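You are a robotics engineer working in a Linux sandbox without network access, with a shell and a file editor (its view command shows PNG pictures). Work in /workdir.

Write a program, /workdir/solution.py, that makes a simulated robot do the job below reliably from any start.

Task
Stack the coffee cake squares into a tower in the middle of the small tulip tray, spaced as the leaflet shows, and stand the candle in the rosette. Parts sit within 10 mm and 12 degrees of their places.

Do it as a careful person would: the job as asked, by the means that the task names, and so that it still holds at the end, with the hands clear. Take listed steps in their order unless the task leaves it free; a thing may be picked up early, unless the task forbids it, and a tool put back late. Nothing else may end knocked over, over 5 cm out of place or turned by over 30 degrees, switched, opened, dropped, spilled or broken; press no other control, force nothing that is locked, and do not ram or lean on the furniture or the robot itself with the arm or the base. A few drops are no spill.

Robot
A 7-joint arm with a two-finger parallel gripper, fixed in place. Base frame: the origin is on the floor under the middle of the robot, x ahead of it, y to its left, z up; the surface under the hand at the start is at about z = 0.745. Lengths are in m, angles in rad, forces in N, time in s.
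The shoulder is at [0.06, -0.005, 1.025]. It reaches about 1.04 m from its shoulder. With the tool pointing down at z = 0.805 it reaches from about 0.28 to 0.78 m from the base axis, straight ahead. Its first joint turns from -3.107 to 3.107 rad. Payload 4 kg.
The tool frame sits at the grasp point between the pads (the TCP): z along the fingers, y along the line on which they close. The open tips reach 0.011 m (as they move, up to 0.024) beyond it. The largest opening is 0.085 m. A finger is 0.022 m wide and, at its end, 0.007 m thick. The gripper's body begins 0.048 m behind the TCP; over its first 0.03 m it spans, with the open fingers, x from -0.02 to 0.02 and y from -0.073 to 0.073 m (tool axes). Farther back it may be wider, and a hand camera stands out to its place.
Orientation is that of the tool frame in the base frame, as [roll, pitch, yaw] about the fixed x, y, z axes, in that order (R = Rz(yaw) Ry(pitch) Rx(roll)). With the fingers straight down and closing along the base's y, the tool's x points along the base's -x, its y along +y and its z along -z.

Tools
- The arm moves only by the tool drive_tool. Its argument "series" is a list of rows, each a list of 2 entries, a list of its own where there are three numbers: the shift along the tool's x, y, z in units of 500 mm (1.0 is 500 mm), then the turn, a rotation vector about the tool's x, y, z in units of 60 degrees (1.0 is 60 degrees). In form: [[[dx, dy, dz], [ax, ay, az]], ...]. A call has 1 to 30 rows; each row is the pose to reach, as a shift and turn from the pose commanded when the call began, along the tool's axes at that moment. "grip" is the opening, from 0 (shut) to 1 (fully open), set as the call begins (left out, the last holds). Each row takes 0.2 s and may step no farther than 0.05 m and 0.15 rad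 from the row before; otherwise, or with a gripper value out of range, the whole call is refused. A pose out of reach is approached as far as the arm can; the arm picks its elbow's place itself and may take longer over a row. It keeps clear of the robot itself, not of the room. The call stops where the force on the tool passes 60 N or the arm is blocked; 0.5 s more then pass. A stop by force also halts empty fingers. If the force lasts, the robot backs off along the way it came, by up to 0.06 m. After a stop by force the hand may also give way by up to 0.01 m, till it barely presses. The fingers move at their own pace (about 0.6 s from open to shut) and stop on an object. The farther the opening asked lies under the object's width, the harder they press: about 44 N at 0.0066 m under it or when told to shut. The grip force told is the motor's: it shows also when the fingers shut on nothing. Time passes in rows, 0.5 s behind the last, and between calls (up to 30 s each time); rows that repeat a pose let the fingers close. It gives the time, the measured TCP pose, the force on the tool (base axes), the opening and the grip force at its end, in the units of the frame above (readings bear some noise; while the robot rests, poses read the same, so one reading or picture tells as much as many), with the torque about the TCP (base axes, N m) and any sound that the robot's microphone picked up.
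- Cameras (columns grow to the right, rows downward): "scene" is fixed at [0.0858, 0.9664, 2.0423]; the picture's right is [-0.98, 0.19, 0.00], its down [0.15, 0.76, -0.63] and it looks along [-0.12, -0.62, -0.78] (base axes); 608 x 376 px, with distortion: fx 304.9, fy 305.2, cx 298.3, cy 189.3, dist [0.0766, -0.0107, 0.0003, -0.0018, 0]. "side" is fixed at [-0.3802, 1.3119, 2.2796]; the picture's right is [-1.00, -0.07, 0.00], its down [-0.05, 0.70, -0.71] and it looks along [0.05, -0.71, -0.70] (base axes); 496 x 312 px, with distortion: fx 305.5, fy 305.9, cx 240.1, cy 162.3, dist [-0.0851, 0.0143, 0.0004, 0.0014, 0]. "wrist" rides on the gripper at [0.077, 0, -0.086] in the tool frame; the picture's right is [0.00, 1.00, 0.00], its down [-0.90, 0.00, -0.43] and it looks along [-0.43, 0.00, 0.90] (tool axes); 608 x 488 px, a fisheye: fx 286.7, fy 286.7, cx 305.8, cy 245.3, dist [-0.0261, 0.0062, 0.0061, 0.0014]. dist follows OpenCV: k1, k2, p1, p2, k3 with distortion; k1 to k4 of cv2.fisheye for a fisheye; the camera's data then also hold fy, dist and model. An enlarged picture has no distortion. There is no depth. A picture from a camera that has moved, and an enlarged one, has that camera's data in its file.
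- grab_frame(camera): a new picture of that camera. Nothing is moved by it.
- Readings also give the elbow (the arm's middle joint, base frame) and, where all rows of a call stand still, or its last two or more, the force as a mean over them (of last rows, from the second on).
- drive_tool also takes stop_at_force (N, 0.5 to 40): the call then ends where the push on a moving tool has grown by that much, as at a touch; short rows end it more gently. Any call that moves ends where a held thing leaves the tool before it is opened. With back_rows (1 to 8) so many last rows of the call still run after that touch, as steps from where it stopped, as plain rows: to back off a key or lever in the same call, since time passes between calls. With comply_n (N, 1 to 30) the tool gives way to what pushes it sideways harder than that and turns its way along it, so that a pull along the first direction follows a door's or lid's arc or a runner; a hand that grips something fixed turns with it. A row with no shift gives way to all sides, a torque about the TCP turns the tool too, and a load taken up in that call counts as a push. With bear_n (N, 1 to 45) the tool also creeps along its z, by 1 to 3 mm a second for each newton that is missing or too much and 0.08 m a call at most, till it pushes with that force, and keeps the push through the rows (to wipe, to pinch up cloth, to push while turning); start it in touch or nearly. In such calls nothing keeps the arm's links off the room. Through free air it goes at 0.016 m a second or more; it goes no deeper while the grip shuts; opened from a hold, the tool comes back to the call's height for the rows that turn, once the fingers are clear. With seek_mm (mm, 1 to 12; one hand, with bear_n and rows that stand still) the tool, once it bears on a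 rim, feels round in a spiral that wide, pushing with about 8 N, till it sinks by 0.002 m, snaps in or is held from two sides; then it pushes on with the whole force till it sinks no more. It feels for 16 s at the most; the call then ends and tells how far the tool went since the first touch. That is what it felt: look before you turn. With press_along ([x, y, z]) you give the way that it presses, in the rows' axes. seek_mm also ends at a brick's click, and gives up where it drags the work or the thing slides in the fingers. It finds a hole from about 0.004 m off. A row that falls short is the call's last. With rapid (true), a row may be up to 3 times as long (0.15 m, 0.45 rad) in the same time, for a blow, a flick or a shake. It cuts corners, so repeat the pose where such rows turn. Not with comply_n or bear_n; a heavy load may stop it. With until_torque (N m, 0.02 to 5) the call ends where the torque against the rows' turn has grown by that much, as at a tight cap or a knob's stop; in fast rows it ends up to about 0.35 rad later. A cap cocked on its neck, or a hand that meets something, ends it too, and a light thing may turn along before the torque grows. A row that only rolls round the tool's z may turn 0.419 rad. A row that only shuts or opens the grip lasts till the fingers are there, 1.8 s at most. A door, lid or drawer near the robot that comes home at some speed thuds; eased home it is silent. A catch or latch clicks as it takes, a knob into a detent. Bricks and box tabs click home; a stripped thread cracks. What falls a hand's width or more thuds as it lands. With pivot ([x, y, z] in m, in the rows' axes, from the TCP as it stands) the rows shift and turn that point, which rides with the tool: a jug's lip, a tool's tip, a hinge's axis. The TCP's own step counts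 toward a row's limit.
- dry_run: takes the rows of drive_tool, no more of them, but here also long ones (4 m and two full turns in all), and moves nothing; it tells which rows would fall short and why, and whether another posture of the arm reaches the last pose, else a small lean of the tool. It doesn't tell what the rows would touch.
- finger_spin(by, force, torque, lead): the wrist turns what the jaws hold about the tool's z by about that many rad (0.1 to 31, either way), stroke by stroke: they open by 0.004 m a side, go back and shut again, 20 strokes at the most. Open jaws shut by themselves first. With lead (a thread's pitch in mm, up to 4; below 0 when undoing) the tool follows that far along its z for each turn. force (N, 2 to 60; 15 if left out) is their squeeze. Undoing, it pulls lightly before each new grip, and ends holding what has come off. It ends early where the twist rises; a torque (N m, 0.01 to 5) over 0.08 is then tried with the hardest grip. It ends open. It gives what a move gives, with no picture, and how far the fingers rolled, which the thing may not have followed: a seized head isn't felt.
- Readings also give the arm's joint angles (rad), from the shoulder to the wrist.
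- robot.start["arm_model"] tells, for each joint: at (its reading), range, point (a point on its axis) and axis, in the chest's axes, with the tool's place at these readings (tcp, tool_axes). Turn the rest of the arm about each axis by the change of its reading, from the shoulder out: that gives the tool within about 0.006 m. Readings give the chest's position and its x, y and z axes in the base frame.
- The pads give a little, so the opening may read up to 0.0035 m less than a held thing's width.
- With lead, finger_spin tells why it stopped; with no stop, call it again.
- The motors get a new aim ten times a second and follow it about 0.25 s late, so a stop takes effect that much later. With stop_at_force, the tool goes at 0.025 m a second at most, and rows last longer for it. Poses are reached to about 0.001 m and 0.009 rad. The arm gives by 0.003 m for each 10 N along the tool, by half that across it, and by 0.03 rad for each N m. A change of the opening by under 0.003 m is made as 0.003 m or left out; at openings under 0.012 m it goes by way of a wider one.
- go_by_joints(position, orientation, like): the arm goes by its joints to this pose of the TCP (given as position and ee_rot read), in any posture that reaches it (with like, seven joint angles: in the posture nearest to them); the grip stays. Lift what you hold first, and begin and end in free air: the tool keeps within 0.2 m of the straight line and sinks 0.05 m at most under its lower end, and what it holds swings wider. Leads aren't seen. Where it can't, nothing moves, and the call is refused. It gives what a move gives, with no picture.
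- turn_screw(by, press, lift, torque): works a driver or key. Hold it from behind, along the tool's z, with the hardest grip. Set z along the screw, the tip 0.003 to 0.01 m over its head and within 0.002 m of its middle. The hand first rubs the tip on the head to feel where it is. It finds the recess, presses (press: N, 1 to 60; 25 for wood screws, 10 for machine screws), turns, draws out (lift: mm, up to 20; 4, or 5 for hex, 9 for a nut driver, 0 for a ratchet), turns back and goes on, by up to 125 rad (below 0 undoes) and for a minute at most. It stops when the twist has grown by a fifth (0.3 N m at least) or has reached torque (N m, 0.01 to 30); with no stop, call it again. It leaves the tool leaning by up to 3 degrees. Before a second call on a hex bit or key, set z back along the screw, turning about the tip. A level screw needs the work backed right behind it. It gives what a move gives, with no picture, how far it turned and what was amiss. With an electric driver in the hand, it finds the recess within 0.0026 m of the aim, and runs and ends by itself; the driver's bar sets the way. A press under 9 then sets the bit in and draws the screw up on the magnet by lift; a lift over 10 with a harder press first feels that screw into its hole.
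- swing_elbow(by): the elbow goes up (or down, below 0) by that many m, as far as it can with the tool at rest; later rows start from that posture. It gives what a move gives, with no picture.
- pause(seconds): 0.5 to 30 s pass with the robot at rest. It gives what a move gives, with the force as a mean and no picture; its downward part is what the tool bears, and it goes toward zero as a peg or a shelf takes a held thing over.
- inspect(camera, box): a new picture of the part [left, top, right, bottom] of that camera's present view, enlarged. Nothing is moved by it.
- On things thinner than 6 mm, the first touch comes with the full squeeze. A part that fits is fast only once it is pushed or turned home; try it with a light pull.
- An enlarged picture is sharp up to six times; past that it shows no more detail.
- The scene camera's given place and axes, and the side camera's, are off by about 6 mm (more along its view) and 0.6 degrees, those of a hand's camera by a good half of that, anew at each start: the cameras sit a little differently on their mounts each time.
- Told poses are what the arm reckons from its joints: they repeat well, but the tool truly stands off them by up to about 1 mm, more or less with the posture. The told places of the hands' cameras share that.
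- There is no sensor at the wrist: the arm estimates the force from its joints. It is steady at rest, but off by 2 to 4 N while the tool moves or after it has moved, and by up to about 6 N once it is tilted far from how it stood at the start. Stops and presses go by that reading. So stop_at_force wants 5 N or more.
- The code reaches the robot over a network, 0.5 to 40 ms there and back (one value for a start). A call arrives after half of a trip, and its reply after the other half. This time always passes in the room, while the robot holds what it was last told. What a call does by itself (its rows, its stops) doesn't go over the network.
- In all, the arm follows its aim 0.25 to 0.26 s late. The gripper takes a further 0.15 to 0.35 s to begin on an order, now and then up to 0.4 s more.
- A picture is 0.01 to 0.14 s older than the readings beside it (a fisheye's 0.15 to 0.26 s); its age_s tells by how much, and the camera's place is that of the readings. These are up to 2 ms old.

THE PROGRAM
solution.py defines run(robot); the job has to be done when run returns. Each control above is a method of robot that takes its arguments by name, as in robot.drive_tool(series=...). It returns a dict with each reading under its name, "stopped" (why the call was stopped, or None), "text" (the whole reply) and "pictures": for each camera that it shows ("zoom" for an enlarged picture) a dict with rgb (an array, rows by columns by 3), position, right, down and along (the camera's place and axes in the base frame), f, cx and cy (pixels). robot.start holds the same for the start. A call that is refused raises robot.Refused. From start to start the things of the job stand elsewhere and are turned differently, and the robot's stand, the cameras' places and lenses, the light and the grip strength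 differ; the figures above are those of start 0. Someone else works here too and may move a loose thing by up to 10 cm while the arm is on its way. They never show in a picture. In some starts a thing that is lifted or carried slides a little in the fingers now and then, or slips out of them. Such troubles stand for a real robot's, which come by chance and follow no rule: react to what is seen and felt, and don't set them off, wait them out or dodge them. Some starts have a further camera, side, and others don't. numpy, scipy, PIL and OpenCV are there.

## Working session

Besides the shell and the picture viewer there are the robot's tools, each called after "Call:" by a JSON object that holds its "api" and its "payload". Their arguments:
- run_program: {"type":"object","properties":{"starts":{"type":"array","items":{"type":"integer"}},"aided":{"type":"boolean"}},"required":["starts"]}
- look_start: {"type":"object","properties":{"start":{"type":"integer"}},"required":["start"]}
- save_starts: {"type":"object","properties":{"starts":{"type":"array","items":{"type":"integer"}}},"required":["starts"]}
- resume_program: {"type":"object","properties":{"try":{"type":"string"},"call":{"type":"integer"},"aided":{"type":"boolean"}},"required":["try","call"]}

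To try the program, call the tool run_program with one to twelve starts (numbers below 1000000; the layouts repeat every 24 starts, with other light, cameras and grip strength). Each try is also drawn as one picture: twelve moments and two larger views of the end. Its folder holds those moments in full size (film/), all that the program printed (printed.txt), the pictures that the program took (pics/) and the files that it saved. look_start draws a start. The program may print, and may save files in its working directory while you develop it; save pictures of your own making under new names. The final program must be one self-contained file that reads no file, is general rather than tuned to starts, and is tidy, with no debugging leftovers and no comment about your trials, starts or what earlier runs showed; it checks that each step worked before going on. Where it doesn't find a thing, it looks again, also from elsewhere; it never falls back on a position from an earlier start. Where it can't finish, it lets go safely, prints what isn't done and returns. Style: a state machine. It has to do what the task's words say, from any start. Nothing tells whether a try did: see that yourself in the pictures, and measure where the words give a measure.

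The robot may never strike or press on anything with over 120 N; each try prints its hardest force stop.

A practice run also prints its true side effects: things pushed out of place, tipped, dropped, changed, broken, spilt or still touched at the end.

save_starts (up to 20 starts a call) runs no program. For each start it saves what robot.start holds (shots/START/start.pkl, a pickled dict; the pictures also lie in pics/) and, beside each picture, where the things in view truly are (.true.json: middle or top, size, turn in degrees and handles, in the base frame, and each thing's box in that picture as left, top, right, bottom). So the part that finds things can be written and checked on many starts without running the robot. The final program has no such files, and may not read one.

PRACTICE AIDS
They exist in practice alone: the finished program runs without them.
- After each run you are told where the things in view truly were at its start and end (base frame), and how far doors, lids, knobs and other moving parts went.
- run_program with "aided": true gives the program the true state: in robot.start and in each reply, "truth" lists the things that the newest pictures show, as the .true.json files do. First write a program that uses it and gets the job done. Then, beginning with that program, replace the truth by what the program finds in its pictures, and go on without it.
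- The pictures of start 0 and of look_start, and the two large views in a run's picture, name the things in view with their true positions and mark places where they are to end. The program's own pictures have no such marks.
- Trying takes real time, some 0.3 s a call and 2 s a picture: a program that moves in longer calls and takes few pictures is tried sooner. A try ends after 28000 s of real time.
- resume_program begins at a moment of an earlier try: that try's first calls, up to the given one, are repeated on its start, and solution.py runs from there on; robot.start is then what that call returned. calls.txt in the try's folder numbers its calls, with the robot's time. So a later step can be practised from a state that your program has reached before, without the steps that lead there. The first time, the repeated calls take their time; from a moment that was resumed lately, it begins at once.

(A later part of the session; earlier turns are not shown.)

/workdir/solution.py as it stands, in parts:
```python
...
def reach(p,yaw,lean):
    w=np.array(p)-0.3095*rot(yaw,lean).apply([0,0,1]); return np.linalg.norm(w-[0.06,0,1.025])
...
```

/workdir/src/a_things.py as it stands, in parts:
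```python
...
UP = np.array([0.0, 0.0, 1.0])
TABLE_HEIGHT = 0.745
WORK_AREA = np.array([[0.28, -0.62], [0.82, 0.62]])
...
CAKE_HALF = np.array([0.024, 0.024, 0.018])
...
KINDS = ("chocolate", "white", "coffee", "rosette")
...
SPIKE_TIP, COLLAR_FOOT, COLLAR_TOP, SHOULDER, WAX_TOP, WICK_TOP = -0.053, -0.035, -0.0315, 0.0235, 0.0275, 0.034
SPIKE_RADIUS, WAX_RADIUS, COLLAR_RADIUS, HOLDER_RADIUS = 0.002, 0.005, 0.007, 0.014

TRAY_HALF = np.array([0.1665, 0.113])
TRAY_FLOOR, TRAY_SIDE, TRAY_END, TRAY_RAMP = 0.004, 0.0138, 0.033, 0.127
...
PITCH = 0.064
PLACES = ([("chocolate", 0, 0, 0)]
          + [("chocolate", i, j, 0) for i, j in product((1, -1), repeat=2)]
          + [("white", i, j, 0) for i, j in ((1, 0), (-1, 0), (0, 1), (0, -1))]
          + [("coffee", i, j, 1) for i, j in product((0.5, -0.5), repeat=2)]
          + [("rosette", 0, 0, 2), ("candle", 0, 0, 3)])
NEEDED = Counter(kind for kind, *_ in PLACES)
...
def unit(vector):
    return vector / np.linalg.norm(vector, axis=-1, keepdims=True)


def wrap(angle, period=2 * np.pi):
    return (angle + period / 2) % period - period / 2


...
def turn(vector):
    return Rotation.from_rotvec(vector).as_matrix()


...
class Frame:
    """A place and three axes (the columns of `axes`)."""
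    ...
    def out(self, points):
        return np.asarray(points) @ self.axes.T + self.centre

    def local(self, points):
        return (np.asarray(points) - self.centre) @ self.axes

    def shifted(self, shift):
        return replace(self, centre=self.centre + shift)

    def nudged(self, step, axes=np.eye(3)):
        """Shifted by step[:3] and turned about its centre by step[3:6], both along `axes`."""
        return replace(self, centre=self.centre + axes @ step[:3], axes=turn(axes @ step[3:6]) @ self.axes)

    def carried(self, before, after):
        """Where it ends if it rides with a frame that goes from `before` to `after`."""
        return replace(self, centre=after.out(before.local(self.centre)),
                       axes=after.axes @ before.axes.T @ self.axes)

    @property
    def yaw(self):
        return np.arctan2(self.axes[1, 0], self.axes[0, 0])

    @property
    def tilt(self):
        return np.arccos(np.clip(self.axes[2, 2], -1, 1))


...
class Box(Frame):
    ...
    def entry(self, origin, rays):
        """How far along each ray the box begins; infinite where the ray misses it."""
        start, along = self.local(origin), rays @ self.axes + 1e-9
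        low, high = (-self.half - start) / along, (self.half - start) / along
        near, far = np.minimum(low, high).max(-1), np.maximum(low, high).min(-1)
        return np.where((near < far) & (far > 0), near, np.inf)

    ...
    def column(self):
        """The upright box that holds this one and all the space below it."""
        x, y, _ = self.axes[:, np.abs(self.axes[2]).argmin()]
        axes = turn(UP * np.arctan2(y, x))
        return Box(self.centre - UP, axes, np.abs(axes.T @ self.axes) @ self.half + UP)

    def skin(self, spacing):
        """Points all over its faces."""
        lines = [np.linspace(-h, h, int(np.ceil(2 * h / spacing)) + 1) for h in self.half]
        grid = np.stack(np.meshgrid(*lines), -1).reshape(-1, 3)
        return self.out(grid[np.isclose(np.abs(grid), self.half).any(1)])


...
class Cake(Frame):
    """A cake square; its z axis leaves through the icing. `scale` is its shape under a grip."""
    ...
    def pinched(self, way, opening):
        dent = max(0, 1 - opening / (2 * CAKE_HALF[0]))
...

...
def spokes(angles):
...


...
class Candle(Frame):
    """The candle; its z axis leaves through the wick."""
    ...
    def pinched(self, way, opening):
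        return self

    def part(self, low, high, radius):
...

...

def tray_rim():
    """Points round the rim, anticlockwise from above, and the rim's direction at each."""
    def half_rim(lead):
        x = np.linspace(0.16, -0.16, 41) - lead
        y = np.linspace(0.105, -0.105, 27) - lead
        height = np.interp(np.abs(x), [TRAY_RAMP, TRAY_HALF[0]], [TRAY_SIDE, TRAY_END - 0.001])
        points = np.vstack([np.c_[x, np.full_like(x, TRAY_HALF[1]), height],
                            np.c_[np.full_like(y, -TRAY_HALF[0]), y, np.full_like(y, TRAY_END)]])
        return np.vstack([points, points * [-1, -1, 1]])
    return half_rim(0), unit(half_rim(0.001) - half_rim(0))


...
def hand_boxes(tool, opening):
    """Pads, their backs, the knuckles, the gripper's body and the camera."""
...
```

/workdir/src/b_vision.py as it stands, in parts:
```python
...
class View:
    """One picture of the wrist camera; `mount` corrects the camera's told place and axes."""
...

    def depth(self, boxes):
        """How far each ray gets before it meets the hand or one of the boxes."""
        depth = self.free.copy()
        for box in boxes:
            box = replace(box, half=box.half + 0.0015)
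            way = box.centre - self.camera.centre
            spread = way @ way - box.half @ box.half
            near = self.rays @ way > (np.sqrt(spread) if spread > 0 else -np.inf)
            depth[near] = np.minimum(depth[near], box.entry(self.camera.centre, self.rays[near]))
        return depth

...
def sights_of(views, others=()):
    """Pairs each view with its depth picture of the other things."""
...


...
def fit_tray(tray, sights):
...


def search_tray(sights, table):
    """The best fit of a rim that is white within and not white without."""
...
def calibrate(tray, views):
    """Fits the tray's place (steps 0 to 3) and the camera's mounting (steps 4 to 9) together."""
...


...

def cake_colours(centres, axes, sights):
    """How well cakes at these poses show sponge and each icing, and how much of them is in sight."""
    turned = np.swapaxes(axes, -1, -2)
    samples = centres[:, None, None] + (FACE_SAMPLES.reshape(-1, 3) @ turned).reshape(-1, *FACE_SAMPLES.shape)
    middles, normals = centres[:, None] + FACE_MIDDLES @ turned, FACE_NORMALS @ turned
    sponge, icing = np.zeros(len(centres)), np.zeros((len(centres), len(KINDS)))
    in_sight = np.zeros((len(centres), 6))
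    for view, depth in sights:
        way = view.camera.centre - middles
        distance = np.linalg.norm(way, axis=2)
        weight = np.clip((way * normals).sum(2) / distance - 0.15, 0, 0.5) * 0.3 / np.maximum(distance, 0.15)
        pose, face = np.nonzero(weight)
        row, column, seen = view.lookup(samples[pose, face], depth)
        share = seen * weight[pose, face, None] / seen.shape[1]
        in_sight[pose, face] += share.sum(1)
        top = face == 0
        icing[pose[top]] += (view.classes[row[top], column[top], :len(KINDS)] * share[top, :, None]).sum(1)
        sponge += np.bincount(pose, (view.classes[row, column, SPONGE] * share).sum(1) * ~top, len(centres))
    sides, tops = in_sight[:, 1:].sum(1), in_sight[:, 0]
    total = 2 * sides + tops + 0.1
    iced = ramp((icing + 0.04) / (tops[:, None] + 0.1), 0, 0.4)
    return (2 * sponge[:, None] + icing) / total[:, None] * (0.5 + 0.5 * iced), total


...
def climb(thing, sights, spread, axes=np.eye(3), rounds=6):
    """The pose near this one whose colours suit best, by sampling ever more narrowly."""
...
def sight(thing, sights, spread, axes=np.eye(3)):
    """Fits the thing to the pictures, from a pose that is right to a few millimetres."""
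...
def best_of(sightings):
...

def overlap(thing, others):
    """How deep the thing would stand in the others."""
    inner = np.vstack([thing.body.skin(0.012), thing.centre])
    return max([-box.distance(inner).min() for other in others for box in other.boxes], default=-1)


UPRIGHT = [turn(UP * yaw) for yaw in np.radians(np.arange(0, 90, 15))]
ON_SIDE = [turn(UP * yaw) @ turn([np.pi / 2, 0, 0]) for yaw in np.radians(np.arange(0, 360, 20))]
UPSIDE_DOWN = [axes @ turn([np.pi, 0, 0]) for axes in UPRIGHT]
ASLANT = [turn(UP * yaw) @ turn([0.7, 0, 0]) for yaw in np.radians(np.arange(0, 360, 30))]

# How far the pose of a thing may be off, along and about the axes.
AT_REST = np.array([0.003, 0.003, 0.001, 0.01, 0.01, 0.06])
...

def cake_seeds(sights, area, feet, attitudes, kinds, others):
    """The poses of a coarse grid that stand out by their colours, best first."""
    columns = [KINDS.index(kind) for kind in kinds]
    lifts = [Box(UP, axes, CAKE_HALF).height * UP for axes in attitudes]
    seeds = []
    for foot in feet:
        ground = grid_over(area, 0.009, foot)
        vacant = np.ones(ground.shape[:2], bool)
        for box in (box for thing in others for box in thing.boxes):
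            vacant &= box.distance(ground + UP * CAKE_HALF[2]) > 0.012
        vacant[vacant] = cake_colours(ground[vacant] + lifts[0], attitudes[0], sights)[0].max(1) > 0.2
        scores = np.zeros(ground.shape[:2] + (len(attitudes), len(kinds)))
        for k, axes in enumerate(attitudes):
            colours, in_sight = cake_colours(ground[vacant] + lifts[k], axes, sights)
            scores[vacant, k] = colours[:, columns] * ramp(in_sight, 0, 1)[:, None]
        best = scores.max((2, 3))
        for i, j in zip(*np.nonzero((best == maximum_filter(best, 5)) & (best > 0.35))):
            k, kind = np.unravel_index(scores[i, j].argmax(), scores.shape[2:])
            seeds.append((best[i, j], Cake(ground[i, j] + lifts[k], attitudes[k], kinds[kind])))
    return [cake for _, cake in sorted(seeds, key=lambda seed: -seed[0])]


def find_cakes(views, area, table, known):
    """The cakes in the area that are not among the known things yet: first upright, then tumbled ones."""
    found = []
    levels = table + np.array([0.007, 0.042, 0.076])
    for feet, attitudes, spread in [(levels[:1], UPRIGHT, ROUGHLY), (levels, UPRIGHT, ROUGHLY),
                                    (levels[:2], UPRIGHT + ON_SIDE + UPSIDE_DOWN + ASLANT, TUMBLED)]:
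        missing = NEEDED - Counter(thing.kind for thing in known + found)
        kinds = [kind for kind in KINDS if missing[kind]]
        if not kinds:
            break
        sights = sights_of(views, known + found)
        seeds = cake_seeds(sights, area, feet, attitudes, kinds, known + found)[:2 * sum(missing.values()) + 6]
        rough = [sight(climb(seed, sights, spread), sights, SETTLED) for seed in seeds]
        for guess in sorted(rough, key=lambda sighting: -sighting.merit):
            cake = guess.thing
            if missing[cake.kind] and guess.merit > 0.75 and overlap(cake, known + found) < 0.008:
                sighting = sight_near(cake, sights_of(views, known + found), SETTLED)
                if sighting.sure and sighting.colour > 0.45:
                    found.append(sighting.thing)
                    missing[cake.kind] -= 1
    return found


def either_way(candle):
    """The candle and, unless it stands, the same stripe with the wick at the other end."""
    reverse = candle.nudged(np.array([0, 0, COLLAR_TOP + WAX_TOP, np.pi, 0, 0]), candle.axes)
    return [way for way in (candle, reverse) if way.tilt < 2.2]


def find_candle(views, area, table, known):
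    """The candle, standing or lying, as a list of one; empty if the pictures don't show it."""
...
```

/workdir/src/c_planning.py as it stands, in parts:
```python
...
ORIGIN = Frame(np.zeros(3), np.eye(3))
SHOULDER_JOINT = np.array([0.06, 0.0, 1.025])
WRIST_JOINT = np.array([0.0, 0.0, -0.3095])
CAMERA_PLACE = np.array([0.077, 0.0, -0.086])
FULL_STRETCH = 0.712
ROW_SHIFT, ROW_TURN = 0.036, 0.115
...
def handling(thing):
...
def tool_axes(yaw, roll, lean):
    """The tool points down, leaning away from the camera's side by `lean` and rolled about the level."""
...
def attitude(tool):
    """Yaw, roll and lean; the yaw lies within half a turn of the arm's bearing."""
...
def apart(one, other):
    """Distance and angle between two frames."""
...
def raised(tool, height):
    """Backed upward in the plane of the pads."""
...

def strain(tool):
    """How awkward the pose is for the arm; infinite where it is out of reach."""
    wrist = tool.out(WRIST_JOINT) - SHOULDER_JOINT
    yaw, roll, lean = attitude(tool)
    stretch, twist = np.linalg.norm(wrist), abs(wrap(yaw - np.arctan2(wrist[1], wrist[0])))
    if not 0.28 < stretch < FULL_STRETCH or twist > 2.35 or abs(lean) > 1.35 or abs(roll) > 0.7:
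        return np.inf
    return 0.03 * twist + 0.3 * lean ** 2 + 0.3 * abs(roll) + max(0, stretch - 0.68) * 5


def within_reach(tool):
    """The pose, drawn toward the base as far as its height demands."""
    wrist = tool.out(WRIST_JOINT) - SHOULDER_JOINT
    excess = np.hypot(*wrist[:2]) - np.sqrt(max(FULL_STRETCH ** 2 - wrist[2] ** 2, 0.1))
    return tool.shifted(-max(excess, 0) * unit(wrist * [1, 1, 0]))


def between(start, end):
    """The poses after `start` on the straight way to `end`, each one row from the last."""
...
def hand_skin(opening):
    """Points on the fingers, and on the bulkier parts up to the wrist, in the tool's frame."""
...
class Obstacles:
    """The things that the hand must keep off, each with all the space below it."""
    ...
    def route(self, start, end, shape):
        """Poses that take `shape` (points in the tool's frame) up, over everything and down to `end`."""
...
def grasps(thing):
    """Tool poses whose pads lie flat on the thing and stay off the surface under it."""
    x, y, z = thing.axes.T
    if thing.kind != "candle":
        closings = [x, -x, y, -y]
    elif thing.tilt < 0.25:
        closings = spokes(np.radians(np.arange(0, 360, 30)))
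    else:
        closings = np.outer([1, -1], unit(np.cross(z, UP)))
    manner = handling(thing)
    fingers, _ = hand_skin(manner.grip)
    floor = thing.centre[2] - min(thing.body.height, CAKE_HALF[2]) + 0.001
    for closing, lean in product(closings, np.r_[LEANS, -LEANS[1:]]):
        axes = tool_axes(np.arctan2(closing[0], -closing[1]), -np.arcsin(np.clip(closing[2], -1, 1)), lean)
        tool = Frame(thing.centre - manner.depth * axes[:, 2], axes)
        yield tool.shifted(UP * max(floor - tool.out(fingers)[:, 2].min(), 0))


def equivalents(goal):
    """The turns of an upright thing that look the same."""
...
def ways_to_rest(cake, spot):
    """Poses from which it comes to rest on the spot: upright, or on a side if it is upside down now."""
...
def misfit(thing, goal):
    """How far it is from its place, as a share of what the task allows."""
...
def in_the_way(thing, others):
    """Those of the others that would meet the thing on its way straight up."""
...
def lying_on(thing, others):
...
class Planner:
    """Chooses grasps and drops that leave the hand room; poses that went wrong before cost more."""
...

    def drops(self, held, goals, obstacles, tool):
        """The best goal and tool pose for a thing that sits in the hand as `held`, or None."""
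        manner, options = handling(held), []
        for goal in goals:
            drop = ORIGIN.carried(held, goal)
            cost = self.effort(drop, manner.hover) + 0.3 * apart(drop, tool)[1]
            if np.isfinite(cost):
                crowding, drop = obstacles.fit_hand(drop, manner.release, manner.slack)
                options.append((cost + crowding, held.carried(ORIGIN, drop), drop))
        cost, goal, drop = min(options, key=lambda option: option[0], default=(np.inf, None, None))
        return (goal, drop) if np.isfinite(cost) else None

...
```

```bash
cd /workdir && python - <<'EOF'
p='/workdir/src/c_planning.py'; s=open(p).read()
old=s[s.index('def strain(tool):'):s.index('def within_reach')]
s=s.replace(old,'''def strain(tool):
    """How awkward the pose is for the arm with its elbow up; infinite where it is out of reach."""
    wrist = tool.out(WRIST_JOINT) - SHOULDER_JOINT
    stretch, bearing = np.linalg.norm(wrist), np.arctan2(wrist[1], wrist[0])
    yaw, roll, lean = attitude(tool)
    if not 0.28 < stretch < FULL_STRETCH or abs(lean) > 1.35 or abs(roll) > 0.7:
        return np.inf
    slope = np.arcsin(wrist[2] / stretch) - np.arccos(
        (stretch ** 2 + FOREARM ** 2 - UPPER_ARM ** 2) / (2 * stretch * FOREARM))
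    x, y, z = (np.cos(slope) * spokes(bearing) + np.sin(slope) * UP) @ tool.axes
    bend, twist = np.arccos(z), max(abs(np.arctan2(y, x)), abs(wrap(yaw - bearing)))
    if not 0.3 < bend < 1.9 or twist > 2.7:
        return np.inf
    return 0.03 * twist + 0.3 * lean ** 2 + 0.3 * abs(roll) + 5 * max(0, stretch - 0.68) + max(0, 0.5 - bend)


''')
s=s.replace("FULL_STRETCH = 0.712","UPPER_ARM, FOREARM, FULL_STRETCH = 0.421, 0.314, 0.712")
s=s.replace("    x, y, z = thing.axes.T\n    if thing.kind != \"candle\":","    x, y, z = thing.axes.T\n    if thing.kind != \"candle\":")
open(p,'w').write(s)
EOF
cat > src/d_arm.py <<'EOF'


# ---------------------------------------------------------------- the arm

FULL_OPENING = 0.085
TOUCH = 7.0


class Upset(Exception):
    """A step did not work; `spot` is where to look for what has changed."""

    def __init__(self, what, spot):
        super().__init__(what)
        self.spot = spot


class Arm:
    """The robot's controls in terms of frames. `held` is the thing in the hand, in the tool's frame."""

    def __init__(self, robot):
        self.robot = robot
        self.mount = np.zeros(6)
        self.held = None
        self.read(robot.start)

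    def read(self, reply):
        self.tool = Frame(np.array(reply["position"], float), Rotation.from_euler("xyz", reply["ee_rot"]).as_matrix())
        self.opening, self.squeeze, self.stopped = reply["width"], reply["finger_force"], reply["stopped"]

    def call(self, control, **arguments):
        try:
            self.read(control(**arguments))
        except self.robot.Refused as refusal:
            raise Upset(f"a call was refused ({refusal})", self.tool.centre) from refusal

    @property
    def cargo(self):
        return self.held and self.held.carried(ORIGIN, self.tool)

    @property
    def shape(self):
        """Points on the hand and its cargo, in the tool's frame."""
        parts = list(hand_skin(round(self.opening, 3)))
        if self.held:
            body = self.held.part(SPIKE_TIP, WICK_TOP, COLLAR_RADIUS) if self.held.kind == "candle" else self.held.body
            parts.append(body.skin(0.01))
        return np.vstack(parts)

    def unfold(self, tool):
        """Goes by the joints into the elbow-up posture that all later moves keep."""
        self.call(self.robot.go_by_joints, position=tool.centre.tolist(),
                  orientation=Rotation.from_matrix(tool.axes).as_euler("xyz").tolist(),
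                  like=[0, 0.4, 0, 1.4, 0, 1.1, 0])

    def drive(self, poses, **options):
        rows = [[(self.tool.local(pose.centre) / 0.5).tolist(),
                 (Rotation.from_matrix(self.tool.axes.T @ pose.axes).as_rotvec() / (np.pi / 3)).tolist()]
                for pose in poses]
        self.call(self.robot.drive_tool, series=rows, **options)

    def follow(self, waypoints, gently=False):
        """Moves through the waypoints and comes to rest on the last; gently, it stops at a touch."""
        end, options = waypoints[-1], {"stop_at_force": TOUCH} if gently else {}
        ahead = [pose for start, stop in zip([self.tool] + waypoints, waypoints) for pose in between(start, stop)]
        for _ in range(8):
            rows = (between(self.tool, ahead[0]) + ahead[1:] + [end])[:30]
            self.drive(rows, **options)
            if self.stopped:
                self.review_stop()
            gaps = [distance + 0.2 * angle for distance, angle in (apart(self.tool, pose) for pose in ahead[:30])]
            ahead = ahead[len(gaps) - np.argmin(gaps[::-1]):] or [end]
            distance, angle = apart(self.tool, end)
            if len(ahead) == 1 and (distance < 0.0008 and angle < 0.01 or len(rows) == 2 and distance < 0.002):
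                return
        raise Upset("the arm did not reach its pose", end.centre)

    def review_stop(self):
        """A light grip may feel empty for a moment; any other stop is an upset."""
        reason = self.stopped
        if not (self.held and "left the tool" in reason):
            raise Upset(f"the arm was stopped ({reason})", self.tool.centre)
        self.wait_for_fingers()
        if not self.feels_cargo():
            self.check_cargo(self.look(), [])

    def set_opening(self, opening):
        self.drive([self.tool], grip=opening / FULL_OPENING)

    def wait_for_fingers(self):
        """Waits till the fingers have come to rest, and tells whether they have."""
        readings = []
        for _ in range(12):
            self.call(self.robot.pause, seconds=0.5)
            readings.append((self.opening, self.squeeze))
            if len(readings) >= 3 and (np.ptp(readings[-3:], axis=0) < [0.0012, 1.5]).all():
                return True
        return False

    def feels_cargo(self):
        manner = handling(self.held)
        return self.squeeze > manner.squeeze[0] and self.opening > manner.grip - 0.0005

    def look(self):
        picture = self.robot.grab_frame(camera="wrist")["pictures"]["wrist"]
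        return View(picture, hand_boxes(self.tool, self.opening)[:-2], self.mount)

    def check_cargo(self, view, others):
        """Measures how the cargo sits in the hand, or raises an upset if it is gone."""
        cargo, closing = self.cargo, self.tool.axes[:, 1]
        upward = unit(UP - closing[2] * closing)
        axes = np.array([np.cross(closing, upward), closing, upward]).T
        sights = sights_of([view], others)
        sighting = sight(cargo, sights, IN_HAND, axes)
        if not sighting.sure:
            guesses = [cargo, climb(cargo, sights, SLID, axes)]
            sighting = best_of([sight_near(guess, sights, IN_HAND, axes, (0, 2)) for guess in guesses])
        if sighting.sure and np.linalg.norm(sighting.thing.centre - cargo.centre) < 0.03:
            self.held = sighting.thing.carried(self.tool, ORIGIN)
        elif not self.feels_cargo():
            self.held = None
            raise Upset(f"the {name_of(cargo)} slipped out of the fingers", self.tool.centre)
EOF
cat > src/e_job.py <<'EOF'


# ---------------------------------------------------------------- the job

OVERVIEW = Frame(np.array([0.55, 0.0, 1.08]), tool_axes(0, 0, 0.3))
WELL_PLACED, STILL_PLACED = 0.55, 0.85
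MOST_STEPS, MOST_UPSETS = 500, 40


def station(camera, yaw, lean):
    """The tool pose that puts the camera there, or as near as the arm reaches with ease."""
    axes = tool_axes(yaw, 0, lean)
    tool = Frame(np.asarray(camera) - axes @ CAMERA_PLACE, axes)
    wrist = tool.out(WRIST_JOINT) - SHOULDER_JOINT
    radius = np.hypot(*wrist[:2])
    return tool.shifted((np.clip(radius, 0.25, np.sqrt(0.685 ** 2 - wrist[2] ** 2)) - radius) * unit(wrist * [1, 1, 0]))


def stations_around(spot, height):
    """Four slanting views of a spot: from the left, from behind, from the right and from the front."""
    bearing = np.arctan2(*(spot - SHOULDER_JOINT)[1::-1])
    views = [(0, 0.08, np.pi / 2, 0.1), (0.07, 0, 0, -0.1), (0, -0.08, -np.pi / 2, 0.1), (-0.14, 0, 0, 0.6)]
    return [station(np.r_[spot[:2], height] + turn(UP * bearing) @ [ahead, left, 0], bearing + yaw, lean)
            for ahead, left, yaw, lean in views]


def survey_stations(middle):
    rows = [(0.42, 0.6, (0, -0.33)), (0.73, 0.15, (-0.33, 0, 0.33)), (0.42, 0.6, (0.33,))]
    return [station([x, middle + y, 1.05], 0, lean) for x, lean, ys in rows for y in ys]


def area_around(spot, radius=0.2):
    return np.clip(spot[:2] + [[-radius], [radius]], *WORK_AREA)


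def within(area, thing):
    return (area[0] <= thing.centre[:2]).all() and (thing.centre[:2] <= area[1]).all()


class Job:
    """The state machine. Each state does one step, checks it and returns the next state.

    start > find_tray > survey > plan > approach > grip > carry > lower > release > check > plan ...
    A step that fails raises an Upset, which leads to search and from there to plan again."""

    def __init__(self, robot):
        self.arm = Arm(robot)
        self.planner = Planner()
        self.tray = None
        self.things = []            # cakes and candle as last seen, without the one in the hand
        self.holders = []
        self.home_spots = []        # where cakes stood at first: flat places to put one aside
        self.candle_home = None
        self.searches = []          # where to look next while something is missing; None is everywhere
        self.layers_checked = 0
        self.tries = Counter()
        self.place = None           # index in PLACES of the place being filled; None when putting aside
        self.move = None
        self.upsets = 0

    def run(self):
        state = self.start
        for _ in range(MOST_STEPS):
            try:
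                state = state()
            except Upset as upset:
                state = self.recover(upset, state)
            if state is None:
                break
        self.wind_up()

    # ---- what is known

    @property
    def scene(self):
        return self.things + self.holders + ([self.tray] if self.tray else [])

    @property
    def missing(self):
        return NEEDED - Counter(thing.kind for thing in self.things + [self.arm.held] if thing)

    def goal(self, place):
        kind, along, across, layer = PLACES[place]
        if kind == "candle":
            rosette = next((thing for thing in self.things if thing.kind == "rosette"), self.goal(place - 1))
            return Candle(rosette.out(UP * CANDLE_SEAT), np.eye(3))
        centre = [along * PITCH, across * PITCH, TRAY_FLOOR + (2 * layer + 1) * CAKE_HALF[2]]
        return Cake(self.tray.out(centre), self.tray.axes, kind)

    def progress(self, strict=True):
        """The places that are still open, and the things that fill none."""
        open_places, spare = [], list(self.things)
        for place in range(len(PLACES)):
            goal = self.goal(place)
            thing = min((thing for thing in spare if thing.kind == goal.kind),
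                        key=lambda thing: misfit(thing, goal), default=None)
            easy_to_redo = strict and thing and self.tries[place] < 3 and not lying_on(thing, self.things)
            if thing and misfit(thing, goal) < (WELL_PLACED if easy_to_redo else STILL_PLACED):
                spare.remove(thing)
            else:
                open_places.append(place)
        return open_places, spare

    # ---- moving and looking

    def travel(self, tool):
        self.arm.follow(Obstacles(self.scene).route(self.arm.tool, tool, self.arm.shape))

    def look_from(self, stations):
        views = []
        for tool in stations:
            lift = Obstacles(self.scene).lift(tool.out(self.arm.shape), 0.03)
            self.travel(within_reach(tool.shifted(UP * max(lift, 0))))
            views.append(self.arm.look())
            if self.arm.held:
                self.arm.check_cargo(views[-1], self.things)
                views[-1].hide(self.arm.cargo.boxes)
        return views

    def update_tray(self, views):
        """Follows the tray, and what stands on it, to where the pictures show it."""
        sights = sights_of(views, self.things)
        fit = fit_tray(self.tray, sights)
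        if fit.support < 0.75:
            fit = max(fit, search_tray(sights_of(views), self.tray.centre[2]), key=lambda fit: fit.support)
        if fit.support < 0.6:
            raise Upset("the tray is not to be seen clearly", self.tray.centre)
        self.things = [thing.carried(self.tray, fit.thing) if self.tray.holds(thing) else thing
                       for thing in self.things]
        self.tray = fit.thing

    def update_things(self, views, area):
        """Measures the known things in the area anew, forgets those that are gone and finds the missing."""
        for thing in sorted(self.things, key=lambda thing: -thing.centre[2]):
            if within(area, thing):
                others = [other for other in self.things if other is not thing]
                sighting = sight_resting(thing, sights_of(views, others))
                if sighting.sure and overlap(sighting.thing, others) < 0.008:
                    others.append(sighting.thing)
                elif sighting.points < 30 or lying_on(thing, others):
                    others.append(thing)
                self.things = others
        self.things += find_cakes(views, area, self.tray.centre[2], self.things, self.missing)
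        if self.missing["candle"]:
            self.things += find_candle(views, area, self.tray.centre[2], self.things)
        self.note_homes()

    def note_homes(self):
        for thing in self.things:
            if thing.tilt > 0.2 or self.tray.holds(thing):
                continue
            if thing.kind == "candle":
                if not self.holders:
                    self.candle_home = thing
                    self.holders.append(thing.part(COLLAR_FOOT - 0.02, COLLAR_FOOT - 0.002, HOLDER_RADIUS))
                continue
            spot = thing.centre - UP * CAKE_HALF[2]
            if spot[2] < TABLE_HEIGHT + 0.016 and all(np.linalg.norm(spot - old) > 0.02 for old in self.home_spots):
                self.home_spots.append(spot)

    def check_tray(self, view):
        fit = fit_tray(self.tray, sights_of([view], self.things + ([self.arm.cargo] if self.arm.held else [])))
        distance, angle = apart(fit.thing, self.tray)
        if fit.points >= 20 and (fit.support < 0.45 or distance + 0.1 * angle > 0.005):
            raise Upset("the tray has moved", self.tray.centre)

    def find_again(self, thing, view):
        """Measures a thing that should be right under the hand, and keeps the result."""
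        others = [other for other in self.things if other is not thing]
        hiding = others + ([self.arm.cargo] if self.arm.held else [])
        sighting = sight_near(thing, sights_of([view], hiding), AT_REST)
        if not sighting.sure:
            raise Upset(f"the {name_of(thing)} is not where it was expected", thing.centre)
        self.things = others + [sighting.thing]
        return sighting.thing

    # ---- choosing the next move

    def aside(self, thing):
        """Poses in which the thing can be put down out of the way."""
        if thing.kind == "candle":
            return equivalents(self.candle_home) if self.candle_home else []
        others = [other for other in self.scene if other is not thing]
        wanted = [self.goal(place) for place in self.progress()[0][:1]]
        floor = [self.goal(place).centre - UP * CAKE_HALF[2] for place, entry in enumerate(PLACES) if entry[3] == 0]
        spots = [spot for spot in self.home_spots if not self.tray.holds(Frame(spot, np.eye(3)))] + floor
        rooms = [min(box.column().distance(spot + UP * CAKE_HALF[2]) for other in others + wanted for box in other.boxes)
                 for spot in spots]
        roomiest = [spots[k] for k in np.argsort(rooms)[::-1][:5] if rooms[k] > 0.036]
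        return [pose for spot in roomiest for pose in ways_to_rest(thing, spot)]

    def put_aside(self, things):
        """A move that puts one of the things aside, or first what lies on it."""
        free = [thing for thing in things if not lying_on(thing, self.things)]
        move = self.planner.move([(thing, self.aside(thing)) for thing in free], self.scene)
        covers = [other for other in self.things if any(other in lying_on(thing, self.things) for thing in things)]
        return move or (self.put_aside(covers) if covers else None)

    def choose_move(self, place, spare):
        """Fills the place if it can, else clears the way for that."""
        goal = self.goal(place)
        intruders = [thing for thing in in_the_way(goal, self.things)
                     if thing.kind != "rosette" or goal.kind != "candle"]
        candidates = [thing for thing in intruders or spare if thing.kind == goal.kind]
        free = [thing for thing in candidates if not lying_on(thing, self.things)] if len(intruders) < 2 else []
        self.place, self.move = place, self.planner.move([(thing, equivalents(goal)) for thing in free], self.scene)
        if self.move:
            return
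        awkward = intruders or [thing for thing in candidates if thing.tilt > 0.3 or thing not in free]
        neighbours = [thing for thing in self.things if thing not in candidates and candidates
                      and min(apart(thing, other)[0] for other in candidates + [goal]) < 0.08]
        self.place = None
        for things in (awkward, [thing for thing in neighbours if thing in spare], neighbours):
            self.move = self.move or self.put_aside(things)

    def aim(self):
        """Works out the tool pose that sets the cargo down, from how it sits in the hand now."""
        held, obstacles = self.arm.held, Obstacles(self.scene)
        goals = [self.move.goal] if self.place is None else equivalents(self.goal(self.place))
        choice = self.planner.drop(held, goals, obstacles, self.move.drop)
        if not choice:
            self.place = None
            choice = self.planner.drop(held, self.aside(self.arm.cargo), obstacles, self.move.drop)
        if not choice:
            raise Upset(f"there is no way to set the {name_of(held)} down", self.move.goal.centre)
        self.move.goal, self.move.drop = choice

    # ---- states

    def start(self):
        self.arm.unfold(OVERVIEW)
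        return self.find_tray

    def find_tray(self):
        """Finds the tray, and with it how the camera sits on its mount."""
        for tool in [OVERVIEW] + survey_stations(0):
            rough = search_tray(sights_of(self.look_from([tool])), TABLE_HEIGHT)
            if rough.support < 0.25:
                continue
            fit = calibrate(rough.thing, self.look_from(stations_around(rough.thing.centre, 1.03)))
            if fit.support > 0.85:
                self.tray, self.arm.mount = fit.thing, fit.step[4:]
                self.plan_searches(None)
                return self.search
        return None

    def plan_searches(self, spot):
        """First around the spot, then the whole table, then closely at each part of it."""
        parts = [np.array([x, self.tray.centre[1] + y, 0]) for x in (0.64, 0.45) for y in (0, -0.27, 0.27)]
        self.searches = [spot, None] + parts

    def search(self):
        spot = self.searches[0]
        if spot is None:
            views, area = self.look_from(survey_stations(self.tray.centre[1])), WORK_AREA
        else:
            views, area = self.look_from(stations_around(spot, 1.03)), area_around(spot)
        if within(area, self.tray):
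            self.update_tray(views)
        self.update_things(views, area)
        self.searches.pop(0)
        return self.plan

    def plan(self):
        if self.missing and self.searches:
            return self.search
        open_places, spare = self.progress()
        if self.arm.held:
            if self.place != open_places[0] or in_the_way(self.goal(self.place), spare):
                self.place, self.move.goal = None, next(iter(self.aside(self.arm.cargo)), self.move.thing)
            return self.carry
        layer = PLACES[open_places[0]][3] if open_places else PLACES[-1][3] + 1
        if self.layers_checked < layer:
            self.layers_checked = layer
            self.plan_searches(self.tray.centre)
            return self.search
        if not open_places:
            return None
        self.choose_move(open_places[0], spare)
        return self.move and self.approach

    def approach(self):
        """Comes down on the thing in stages, and makes sure at each that it is still there."""
        move, manner = self.move, handling(self.move.thing)
        self.travel(raised(move.grasp, manner.hover))
        self.arm.set_opening(move.opening)
        for height in (manner.before_taking, 0, None):
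            thing = self.find_again(move.thing, self.arm.look())
            distance, angle = apart(thing, move.thing)
            if distance + 0.03 * angle > 0.005:
                self.arm.follow([raised(move.grasp, manner.hover)])
                return self.plan
            move.thing, move.grasp = thing, move.grasp.carried(move.thing, thing)
            if height is not None:
                self.arm.follow([raised(move.grasp, height)], gently=True)
        return self.grip

    def grip(self):
        thing, manner = self.move.thing, handling(self.move.thing)
        self.arm.set_opening(manner.grip)
        steady = self.arm.wait_for_fingers()
        if not (steady and manner.squeeze[0] < self.arm.squeeze < manner.squeeze[1]
                and manner.grip - 0.0005 < self.arm.opening < manner.width + 0.002):
            self.arm.set_opening(self.move.opening)
            raise Upset(f"the grip on the {name_of(thing)} is not sound", thing.centre)
        self.things.remove(thing)
        held = thing.carried(self.arm.tool, ORIGIN).pinched([0, 1, 0], self.arm.opening)
        self.arm.held = held.shifted(held.centre * [0, -1, 0])
        self.arm.follow([raised(self.arm.tool, height) for height in (0.005, 0.02, manner.hover)])
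        return self.carry

    def carry(self):
        self.aim()
        self.travel(raised(self.move.drop, handling(self.arm.held).hover))
        return self.lower

    def lower(self):
        """Comes down in stages, and aims anew at each from the cargo and the place as they are now."""
        manner = handling(self.arm.held)
        for above, height in ((manner.hover, manner.before_setting), (manner.before_setting, 0.0005)):
            view = self.arm.look()
            self.arm.check_cargo(view, self.things)
            if self.place is not None:
                self.check_tray(view)
                if self.arm.held.kind == "candle":
                    self.find_again(next(thing for thing in self.things if thing.kind == "rosette"), view)
            self.aim()
            shift, angle = raised(self.move.drop, above).centre - self.arm.tool.centre, apart(self.move.drop, self.arm.tool)[1]
            if np.hypot(*shift[:2]) > 0.005 or angle > 0.12:
                self.arm.follow([raised(self.arm.tool, manner.hover - above)])
                return self.carry
            self.arm.follow([raised(self.move.drop, level) for level in (above, height)], gently=True)
        return self.release

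    def release(self):
        manner, cargo = handling(self.arm.held), self.arm.cargo
        self.arm.set_opening(manner.release)
        self.arm.held, self.move.thing = None, cargo.pinched(UP, FULL_OPENING)
        if self.place is not None:
            self.tries[self.place] += 1
            self.layers_checked = min(self.layers_checked, PLACES[self.place][3])
        self.arm.wait_for_fingers()
        self.arm.follow([raised(self.arm.tool, height) for height in (0.01, 0.03, manner.hover)])
        return self.check

    def check(self):
        view = self.arm.look()
        if self.place is not None:
            self.check_tray(view)
        self.find_again(self.move.thing, view)
        return self.plan

    def recover(self, upset, state):
        """Notes what failed, and goes on by looking around where it happened."""
        print(f"{state.__name__}: {upset}")
        self.upsets += 1
        if self.upsets > MOST_UPSETS:
            return None
        if self.tray is None:
            return self.start
        if state in (self.approach, self.grip) and not self.arm.held:
            self.planner.failures.append(self.move.grasp)
        elif state in (self.carry, self.lower) and self.arm.held:
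            self.planner.failures.append(self.move.drop)
        self.plan_searches(upset.spot)
        return self.search

    def wind_up(self):
        """Sets down what is still held, takes the hand clear and tells what isn't done."""
        try:
            if self.arm.held:
                self.travel(raised(self.move.grasp, handling(self.arm.held).hover))
                self.arm.follow([self.move.grasp], gently=True)
        except Upset as upset:
            print(f"putting back: {upset}")
        try:
            if self.arm.held:
                self.arm.set_opening(handling(self.arm.held).release)
                self.arm.held = None
            self.travel(OVERVIEW.shifted(np.array([-0.1, 0, 0])))
        except Upset as upset:
            print(f"withdrawing: {upset}")
        undone = self.progress(strict=False)[0] if self.tray else range(len(PLACES))
        if undone:
            print("Not done: " + ", ".join(f"{PLACES[place][0]} in layer {PLACES[place][3] + 1}" for place in undone))
        else:
            print("Done: the tower stands and the candle is in the rosette.")


def run(robot):
    Job(robot).run()
EOF
python - <<'EOF'
p='/workdir/src/c_planning.py'; s=open(p).read()
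s=s.replace("def drops(self, held, goals, obstacles, tool):","def drop(self, held, goals, obstacles, tool):")
open(p,'w').write(s)
p='/workdir/src/a_things.py'; s=open(p).read()
s=s.replace('''SPIKE_RADIUS, WAX_RADIUS, COLLAR_RADIUS, HOLDER_RADIUS = 0.002, 0.005, 0.007, 0.014
''','''SPIKE_RADIUS, WAX_RADIUS, COLLAR_RADIUS, HOLDER_RADIUS = 0.002, 0.005, 0.007, 0.014
CANDLE_SEAT = 0.07      # from the rosette square's centre up to that point of the seated candle
''')
s=s.replace('''    @property
    def boxes(self):
        """The rim''','''    def holds(self, thing):
        return (np.abs(self.local(thing.centre)[:2]) < TRAY_HALF).all()

    @property
    def boxes(self):
        """The rim''')
s=s.replace('''def tray_rim():''','''def name_of(thing):
    return thing.kind if thing.kind == "candle" else f"{thing.kind} square"


def tray_rim():''')
open(p,'w').write(s)
p='/workdir/src/b_vision.py'; s=open(p).read()
s=s.replace('''    def depth(self, boxes):''','''    def hide(self, boxes):
        self.free = self.depth(boxes)

    def depth(self, boxes):''')
old=s[s.index("# How far the pose of a thing may be off"):s.index("def cake_seeds")]
s=s.replace(old,'''
''')
s=s.replace('''def cake_colours(''','''# How far a pose may be off, along and about three axes.
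AT_REST = np.array([0.003, 0.003, 0.001, 0.01, 0.01, 0.06])
ANY_TILT = np.array([0.003, 0.003, 0.003, 0.06, 0.06, 0.06])
ROUGHLY = np.array([0.005, 0.005, 0.002, 0.01, 0.01, 0.12])
TUMBLED = np.array([0.006, 0.006, 0.006, 0.2, 0.2, 0.2])
IN_HAND = np.array([0.002, 0.001, 0.004, 0.015, 0.06, 0.03])
SLID = np.array([0.005, 0.001, 0.008, 0.02, 0.25, 0.03])


def cake_colours(''')
s=s.replace("SETTLED","ANY_TILT")
s=s.replace('''def overlap(thing, others):''','''def sight_resting(thing, sights):
    """Fits a thing that lies somewhere; a cake that lies nearly flat on a face is taken to lie flat."""
    sighting = sight_near(thing, sights, ANY_TILT)
    faces = np.vstack([sighting.thing.axes.T, -sighting.thing.axes.T])
    top = faces[faces[:, 2].argmax()]
    if thing.kind == "candle" or top[2] < np.cos(0.25):
        return sighting
    flat = sight_near(sighting.thing.nudged(np.r_[0, 0, 0, np.cross(top, UP)]), sights, FLAT)
    return flat if flat.merit > sighting.merit - 0.08 else sighting


def overlap(thing, others):''')
s=s.replace('''ANY_TILT = np.array''','''FLAT = np.array([0.003, 0.003, 0.003, 0.002, 0.002, 0.06])
ANY_TILT = np.array''')
old=s[s.index("def find_cakes("):s.index("def either_way")]
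s=s.replace(old,'''def find_cakes(views, area, table, known, missing):
    """The missing cakes that lie in the area among the known things: first upright, then tumbled ones."""
    found, missing = [], Counter({kind: missing[kind] for kind in KINDS})
    levels = table + np.array([0.007, 0.042, 0.076])
    for feet, attitudes, spread in [(levels[:1], UPRIGHT, ROUGHLY), (levels, UPRIGHT, ROUGHLY),
                                    (levels, UPRIGHT + ON_SIDE + UPSIDE_DOWN + ASLANT, TUMBLED)]:
        if not +missing:
            break
        sights = sights_of(views, known + found)
        seeds = cake_seeds(sights, area, feet, attitudes, list(+missing), known + found)
        rough = [sight(climb(seed, sights, spread), sights, ANY_TILT) for seed in seeds[:2 * sum(missing.values()) + 6]]
        for guess in sorted(rough, key=lambda sighting: -sighting.merit):
            cake = guess.thing
            if missing[cake.kind] and guess.merit > 0.75 and overlap(cake, known + found) < 0.008:
                sighting = sight_resting(cake, sights_of(views, known + found))
                if sighting.sure and sighting.colour > 0.45:
                    found.append(sighting.thing)
                    missing[cake.kind] -= 1
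    return found


''')
open(p,'w').write(s)
EOF
cat > src/z_debug.py <<'EOF'


# ================================================================ DEBUG (not part of the final program)
import builtins as _b, pickle as _pickle, time as _time, traceback as _tb, os as _os
_out = open(_os.environ.get('DBG_OUT', 'out.txt'), 'w')
np.set_printoptions(precision=1, suppress=True, linewidth=200)
def _log(*a): _b.print(*a, file=_out, flush=True)
def print(*a): _log('>>>>', *a); _b.print(*[str(x)[:90] for x in a])
class _Rec:
    def __init__(s, robot):
        s.r = robot; s.Refused = robot.Refused; s.start = robot.start; s.n = 0; s.truth = []; s.time = 0
        s.f = open('replies.pkl', 'wb') if not _os.environ.get('DBG_OUT') else None; s.keep('start', {}, robot.start)
    def keep(s, name, kw, r):
        if s.f:
            q = dict(r); q['pictures'] = {c: {k: v for k, v in p.items() if k != 'rgb'} for c, p in r.get('pictures', {}).items()}
            _pickle.dump((name, kw, q), s.f); s.f.flush()
    def __getattr__(s, name):
        def f(**kw):
            s.n += 1
            r = getattr(s.r, name)(**kw); s.keep(name, kw, r); s.time = r.get('time', s.time)
            if name == 'grab_frame': s.truth = r.get('truth') or []
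            extra = [l for l in r['text'].split('\n') if l.startswith(('heard', 'fell', 'row', 'short')) or 'short' in l]
            if r['stopped'] or extra: _log('     !! call', s.n, name, (r['stopped'] or '')[:60], extra, r.get('width'), r.get('finger_force'), r.get('wrist_force'))
            return r
        return f
_K = dict(choc='chocolate', whit='white', coff='coffee', rose='rosette', birt='candle', smal='tray')
def _err(t):
    kind = getattr(t, 'kind', 'tray'); T = [x for x in _R.truth if _K.get(x['name'][:4]) == kind]
    s = '%s %s y%.0f t%.0f' % (kind[:5], np.round(t.centre * 1e3).astype(int), np.degrees(wrap(t.yaw, np.pi / 2)), np.degrees(t.tilt))
    if not T: return s
    c = t.out(UP * dict(rosette=.007, candle=-.012, tray=.0165).get(kind, 0))
    x = min(T, key=lambda x: np.linalg.norm(x['centre'] - c))
    return s + ' err %s y%.0f (true tilt %d)' % ((c - x['centre']) * 1e3, np.degrees(wrap(t.yaw - np.radians(x['yaw']), np.pi / 2)), x['tilt'])
def _wrap(cls, name, before=None, after=None):
    g = getattr(cls, name)
    def f(s, *a, **k):
        if before: before(s, *a)
        r = g(s, *a, **k)
        if after: after(s, r, *a)
        return r
    f.__name__ = name; setattr(cls, name, f)
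for _n in 'start find_tray search approach grip carry lower release check wind_up'.split():
    _wrap(Job, _n, lambda s, n=_n: _log('[%d %.0fs] %s' % (_R.n, _R.time, n), *([s.searches[0] if s.searches[0] is None else s.searches[0] * 1e3] if n == 'search' else [])))
_wrap(Job, 'find_tray', after=lambda s, r: s.tray and _log('   tray', _err(s.tray), 'mount', s.arm.mount * 1e3))
_wrap(Job, 'update_tray', after=lambda s, r, v: _log('   tray', _err(s.tray)))
def _things(s, r, v, area):
    for t in s.things:
        if within(area, t): _log('     ', _err(t))
    _log('   missing', dict(s.missing))
_wrap(Job, 'update_things', after=_things)
_wrap(Job, 'choose_move', after=lambda s, r, p, sp: _log('MOVE', p, s.place, s.move and (_err(s.move.thing), 'grasp', np.round(attitude(s.move.grasp), 2).tolist(), s.move.opening, 'drop', np.round(attitude(s.move.drop), 2).tolist(), round(s.move.cost, 2))))
_last = [None]
def _note(g):
    def f(*a, **k):
        r = g(*a, **k); _last[0] = r; return r
    return f
sight_near = _note(sight_near); sight = _note(sight); fit_tray = _note(fit_tray)
def _ev(): x = _last[0]; return 'c%.2f s%.2f n%d' % (getattr(x, 'colour', 0), x.support, x.points)
_wrap(Job, 'find_again', after=lambda s, r, t, v: _log('     seen', _err(r), _ev(), *(['misfit %.2f' % misfit(r, s.goal(s.place))] if s.place is not None and misfit(r, s.goal(s.place)) < 2 else [])))
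_wrap(Job, 'check_tray', after=lambda s, r, v: _log('     tray', _ev(), _last[0].step * 1e3))
_wrap(Arm, 'check_cargo', after=lambda s, r, *a: _log('     held', _err(s.cargo), 'in hand', s.held.centre * 1e3, _ev(), s.opening, s.squeeze))
_wrap(Arm, 'wait_for_fingers', after=lambda s, r: _log('     fingers', r, s.opening, s.squeeze))
_wrap(Job, 'recover', lambda s, u, st: _log('     last evidence', _last[0] and _ev()))
_run = run
def run(robot):
    global _R
    _R = _Rec(robot); t = _time.time()
    try: _run(_R)
    except Exception: _log(_tb.format_exc()); raise
    _log('calls', _R.n, 'time', _R.time, 'real', round(_time.time() - t))
EOF
cat > build.sh <<'EOF'
#!/bin/sh
cd /workdir
if [ "$1" = final ]; then cat src/[a-y]_*.py > solution.py; else cat src/[a-z]_*.py > solution.py; fi
python -m py_compile solution.py && wc -l solution.py
EOF
chmod +x build.sh; ./build.sh; python t11.py | head -4; python -c "
from mod import *
for s in survey_stations(0.18)+survey_stations(-0.06)+stations_around(np.array([.58,0,0]),1.03)+stations_around(np.array([.74,.45,0]),1.03)+stations_around(np.array([.35,.1,0]),1.03)+[OVERVIEW]: print(s.centre,s.out(CAMERA_PLACE),attitude(s),round(strain(s),2))"
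```

```text
1557 solution.py
0 15 0.0/0.0 0.0/0.0 0.0/0.0 0.1/0.1 0.3/-0.3 0.4/0.0 0.4/0.0 0.4/0.0 0.4/0.0 0.0/0.0 0.0/0.0 0.1/0.0 0.5/0.2 0.0/0.0 0.2/-0.4 1.8s
1 15 0.0/0.0 0.0/0.0 0.0/0.0 0.1/0.1 0.3/-0.3 0.4/0.0 0.4/0.0 0.4/0.0 0.5/0.0 0.0/0.0 0.0/0.0 0.1/0.0 0.5/0.2 0.0/0.0 0.2/-0.4 1.7s
2 15 0.0/0.0 0.0/0.0 0.0/0.0 0.1/0.1 0.4/-0.3 0.4/0.0 0.4/0.0 0.4/0.0 0.5/0.0 0.0/0.0 0.0/0.0 0.1/0.0 0.5/0.2 0.0/0.0 0.2/-0.4 1.7s
3 15 0.0/0.0 0.0/0.0 0.0/0.0 0.0/0.0 0.2/-0.1 0.4/0.0 0.4/0.0 0.4/0.0 0.4/0.0 0.0/0.0 0.0/0.0 0.1/0.0 0.7/-0.3 0.1/0.1 0.2/-0.3 1.7s
[0.41 0.18 0.94] [0.42 0.18 1.05] [-0.  -0.   0.6] 0.19
[ 0.42 -0.17  0.94] [ 0.44 -0.17  1.05] [ 0.  -0.   0.6] 0.24
[ 0.67 -0.15  0.95] [ 0.73 -0.15  1.05] [ 0.   -0.    0.15] 0.02
[0.67 0.18 0.95] [0.73 0.18 1.05] [-0.   -0.    0.15] 0.02
[0.58 0.43 0.95] [0.65 0.43 1.05] [ 0.   -0.    0.15] 0.05
[0.41 0.51 0.94] [0.42 0.51 1.05] [-0.  -0.   0.6] 0.16
[ 0.47 -0.08  0.94] [ 0.49 -0.08  1.05] [ 0.  -0.   0.6] inf
[ 0.41 -0.39  0.94] [ 0.42 -0.39  1.05] [ 0.  -0.   0.6] 0.16
[ 0.63 -0.37  0.95] [ 0.7  -0.37  1.05] [-0.   -0.    0.15] 0.05
[ 0.67 -0.06  0.95] [ 0.73 -0.06  1.05] [ 0.   -0.    0.15] 0.01
[0.67 0.27 0.95] [0.73 0.27 1.05] [ 0.   -0.    0.15] 0.02
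[0.41 0.27 0.94] [0.42 0.27 1.05] [-0.  -0.   0.6] 0.16
[0.58 0.01 0.94] [0.58 0.08 1.03] [ 1.57 -0.    0.1 ] 0.05
[0.56 0.   0.95] [0.65 0.   1.03] [ 0.  -0.  -0.1] 0.0
[ 0.58 -0.01  0.94] [ 0.58 -0.08  1.03] [-1.57 -0.    0.1 ] 0.05
[0.48 0.   0.92] [0.5  0.   1.03] [ 0.  -0.   0.6] inf
[0.59 0.37 0.94] [0.55 0.43 1.03] [ 2.16 -0.    0.1 ] 0.08
[0.57 0.34 0.95] [0.64 0.39 1.03] [ 0.58 -0.   -0.1 ] 0.03
[0.61 0.34 0.94] [0.65 0.29 1.03] [-0.99 -0.    0.1 ] 0.08
[0.61 0.36 0.92] [0.62 0.37 1.03] [ 0.58 -0.    0.6 ] inf
[0.35 0.11 0.94] [0.32 0.18 1.03] [ 1.9 -0.   0.1] 0.05
[0.34 0.1  0.95] [0.42 0.12 1.03] [ 0.33 -0.   -0.1 ] 0.0
[0.35 0.09 0.94] [0.38 0.02 1.03] [-1.24  0.    0.1 ] 0.05
[-0.01 -0.02  0.92] [ 0.   -0.02  1.03] [-5.95 -0.    0.6 ] inf
[0.55 0.   1.08] [0.6  0.   1.18] [ 0.  -0.   0.3] 0.03
```

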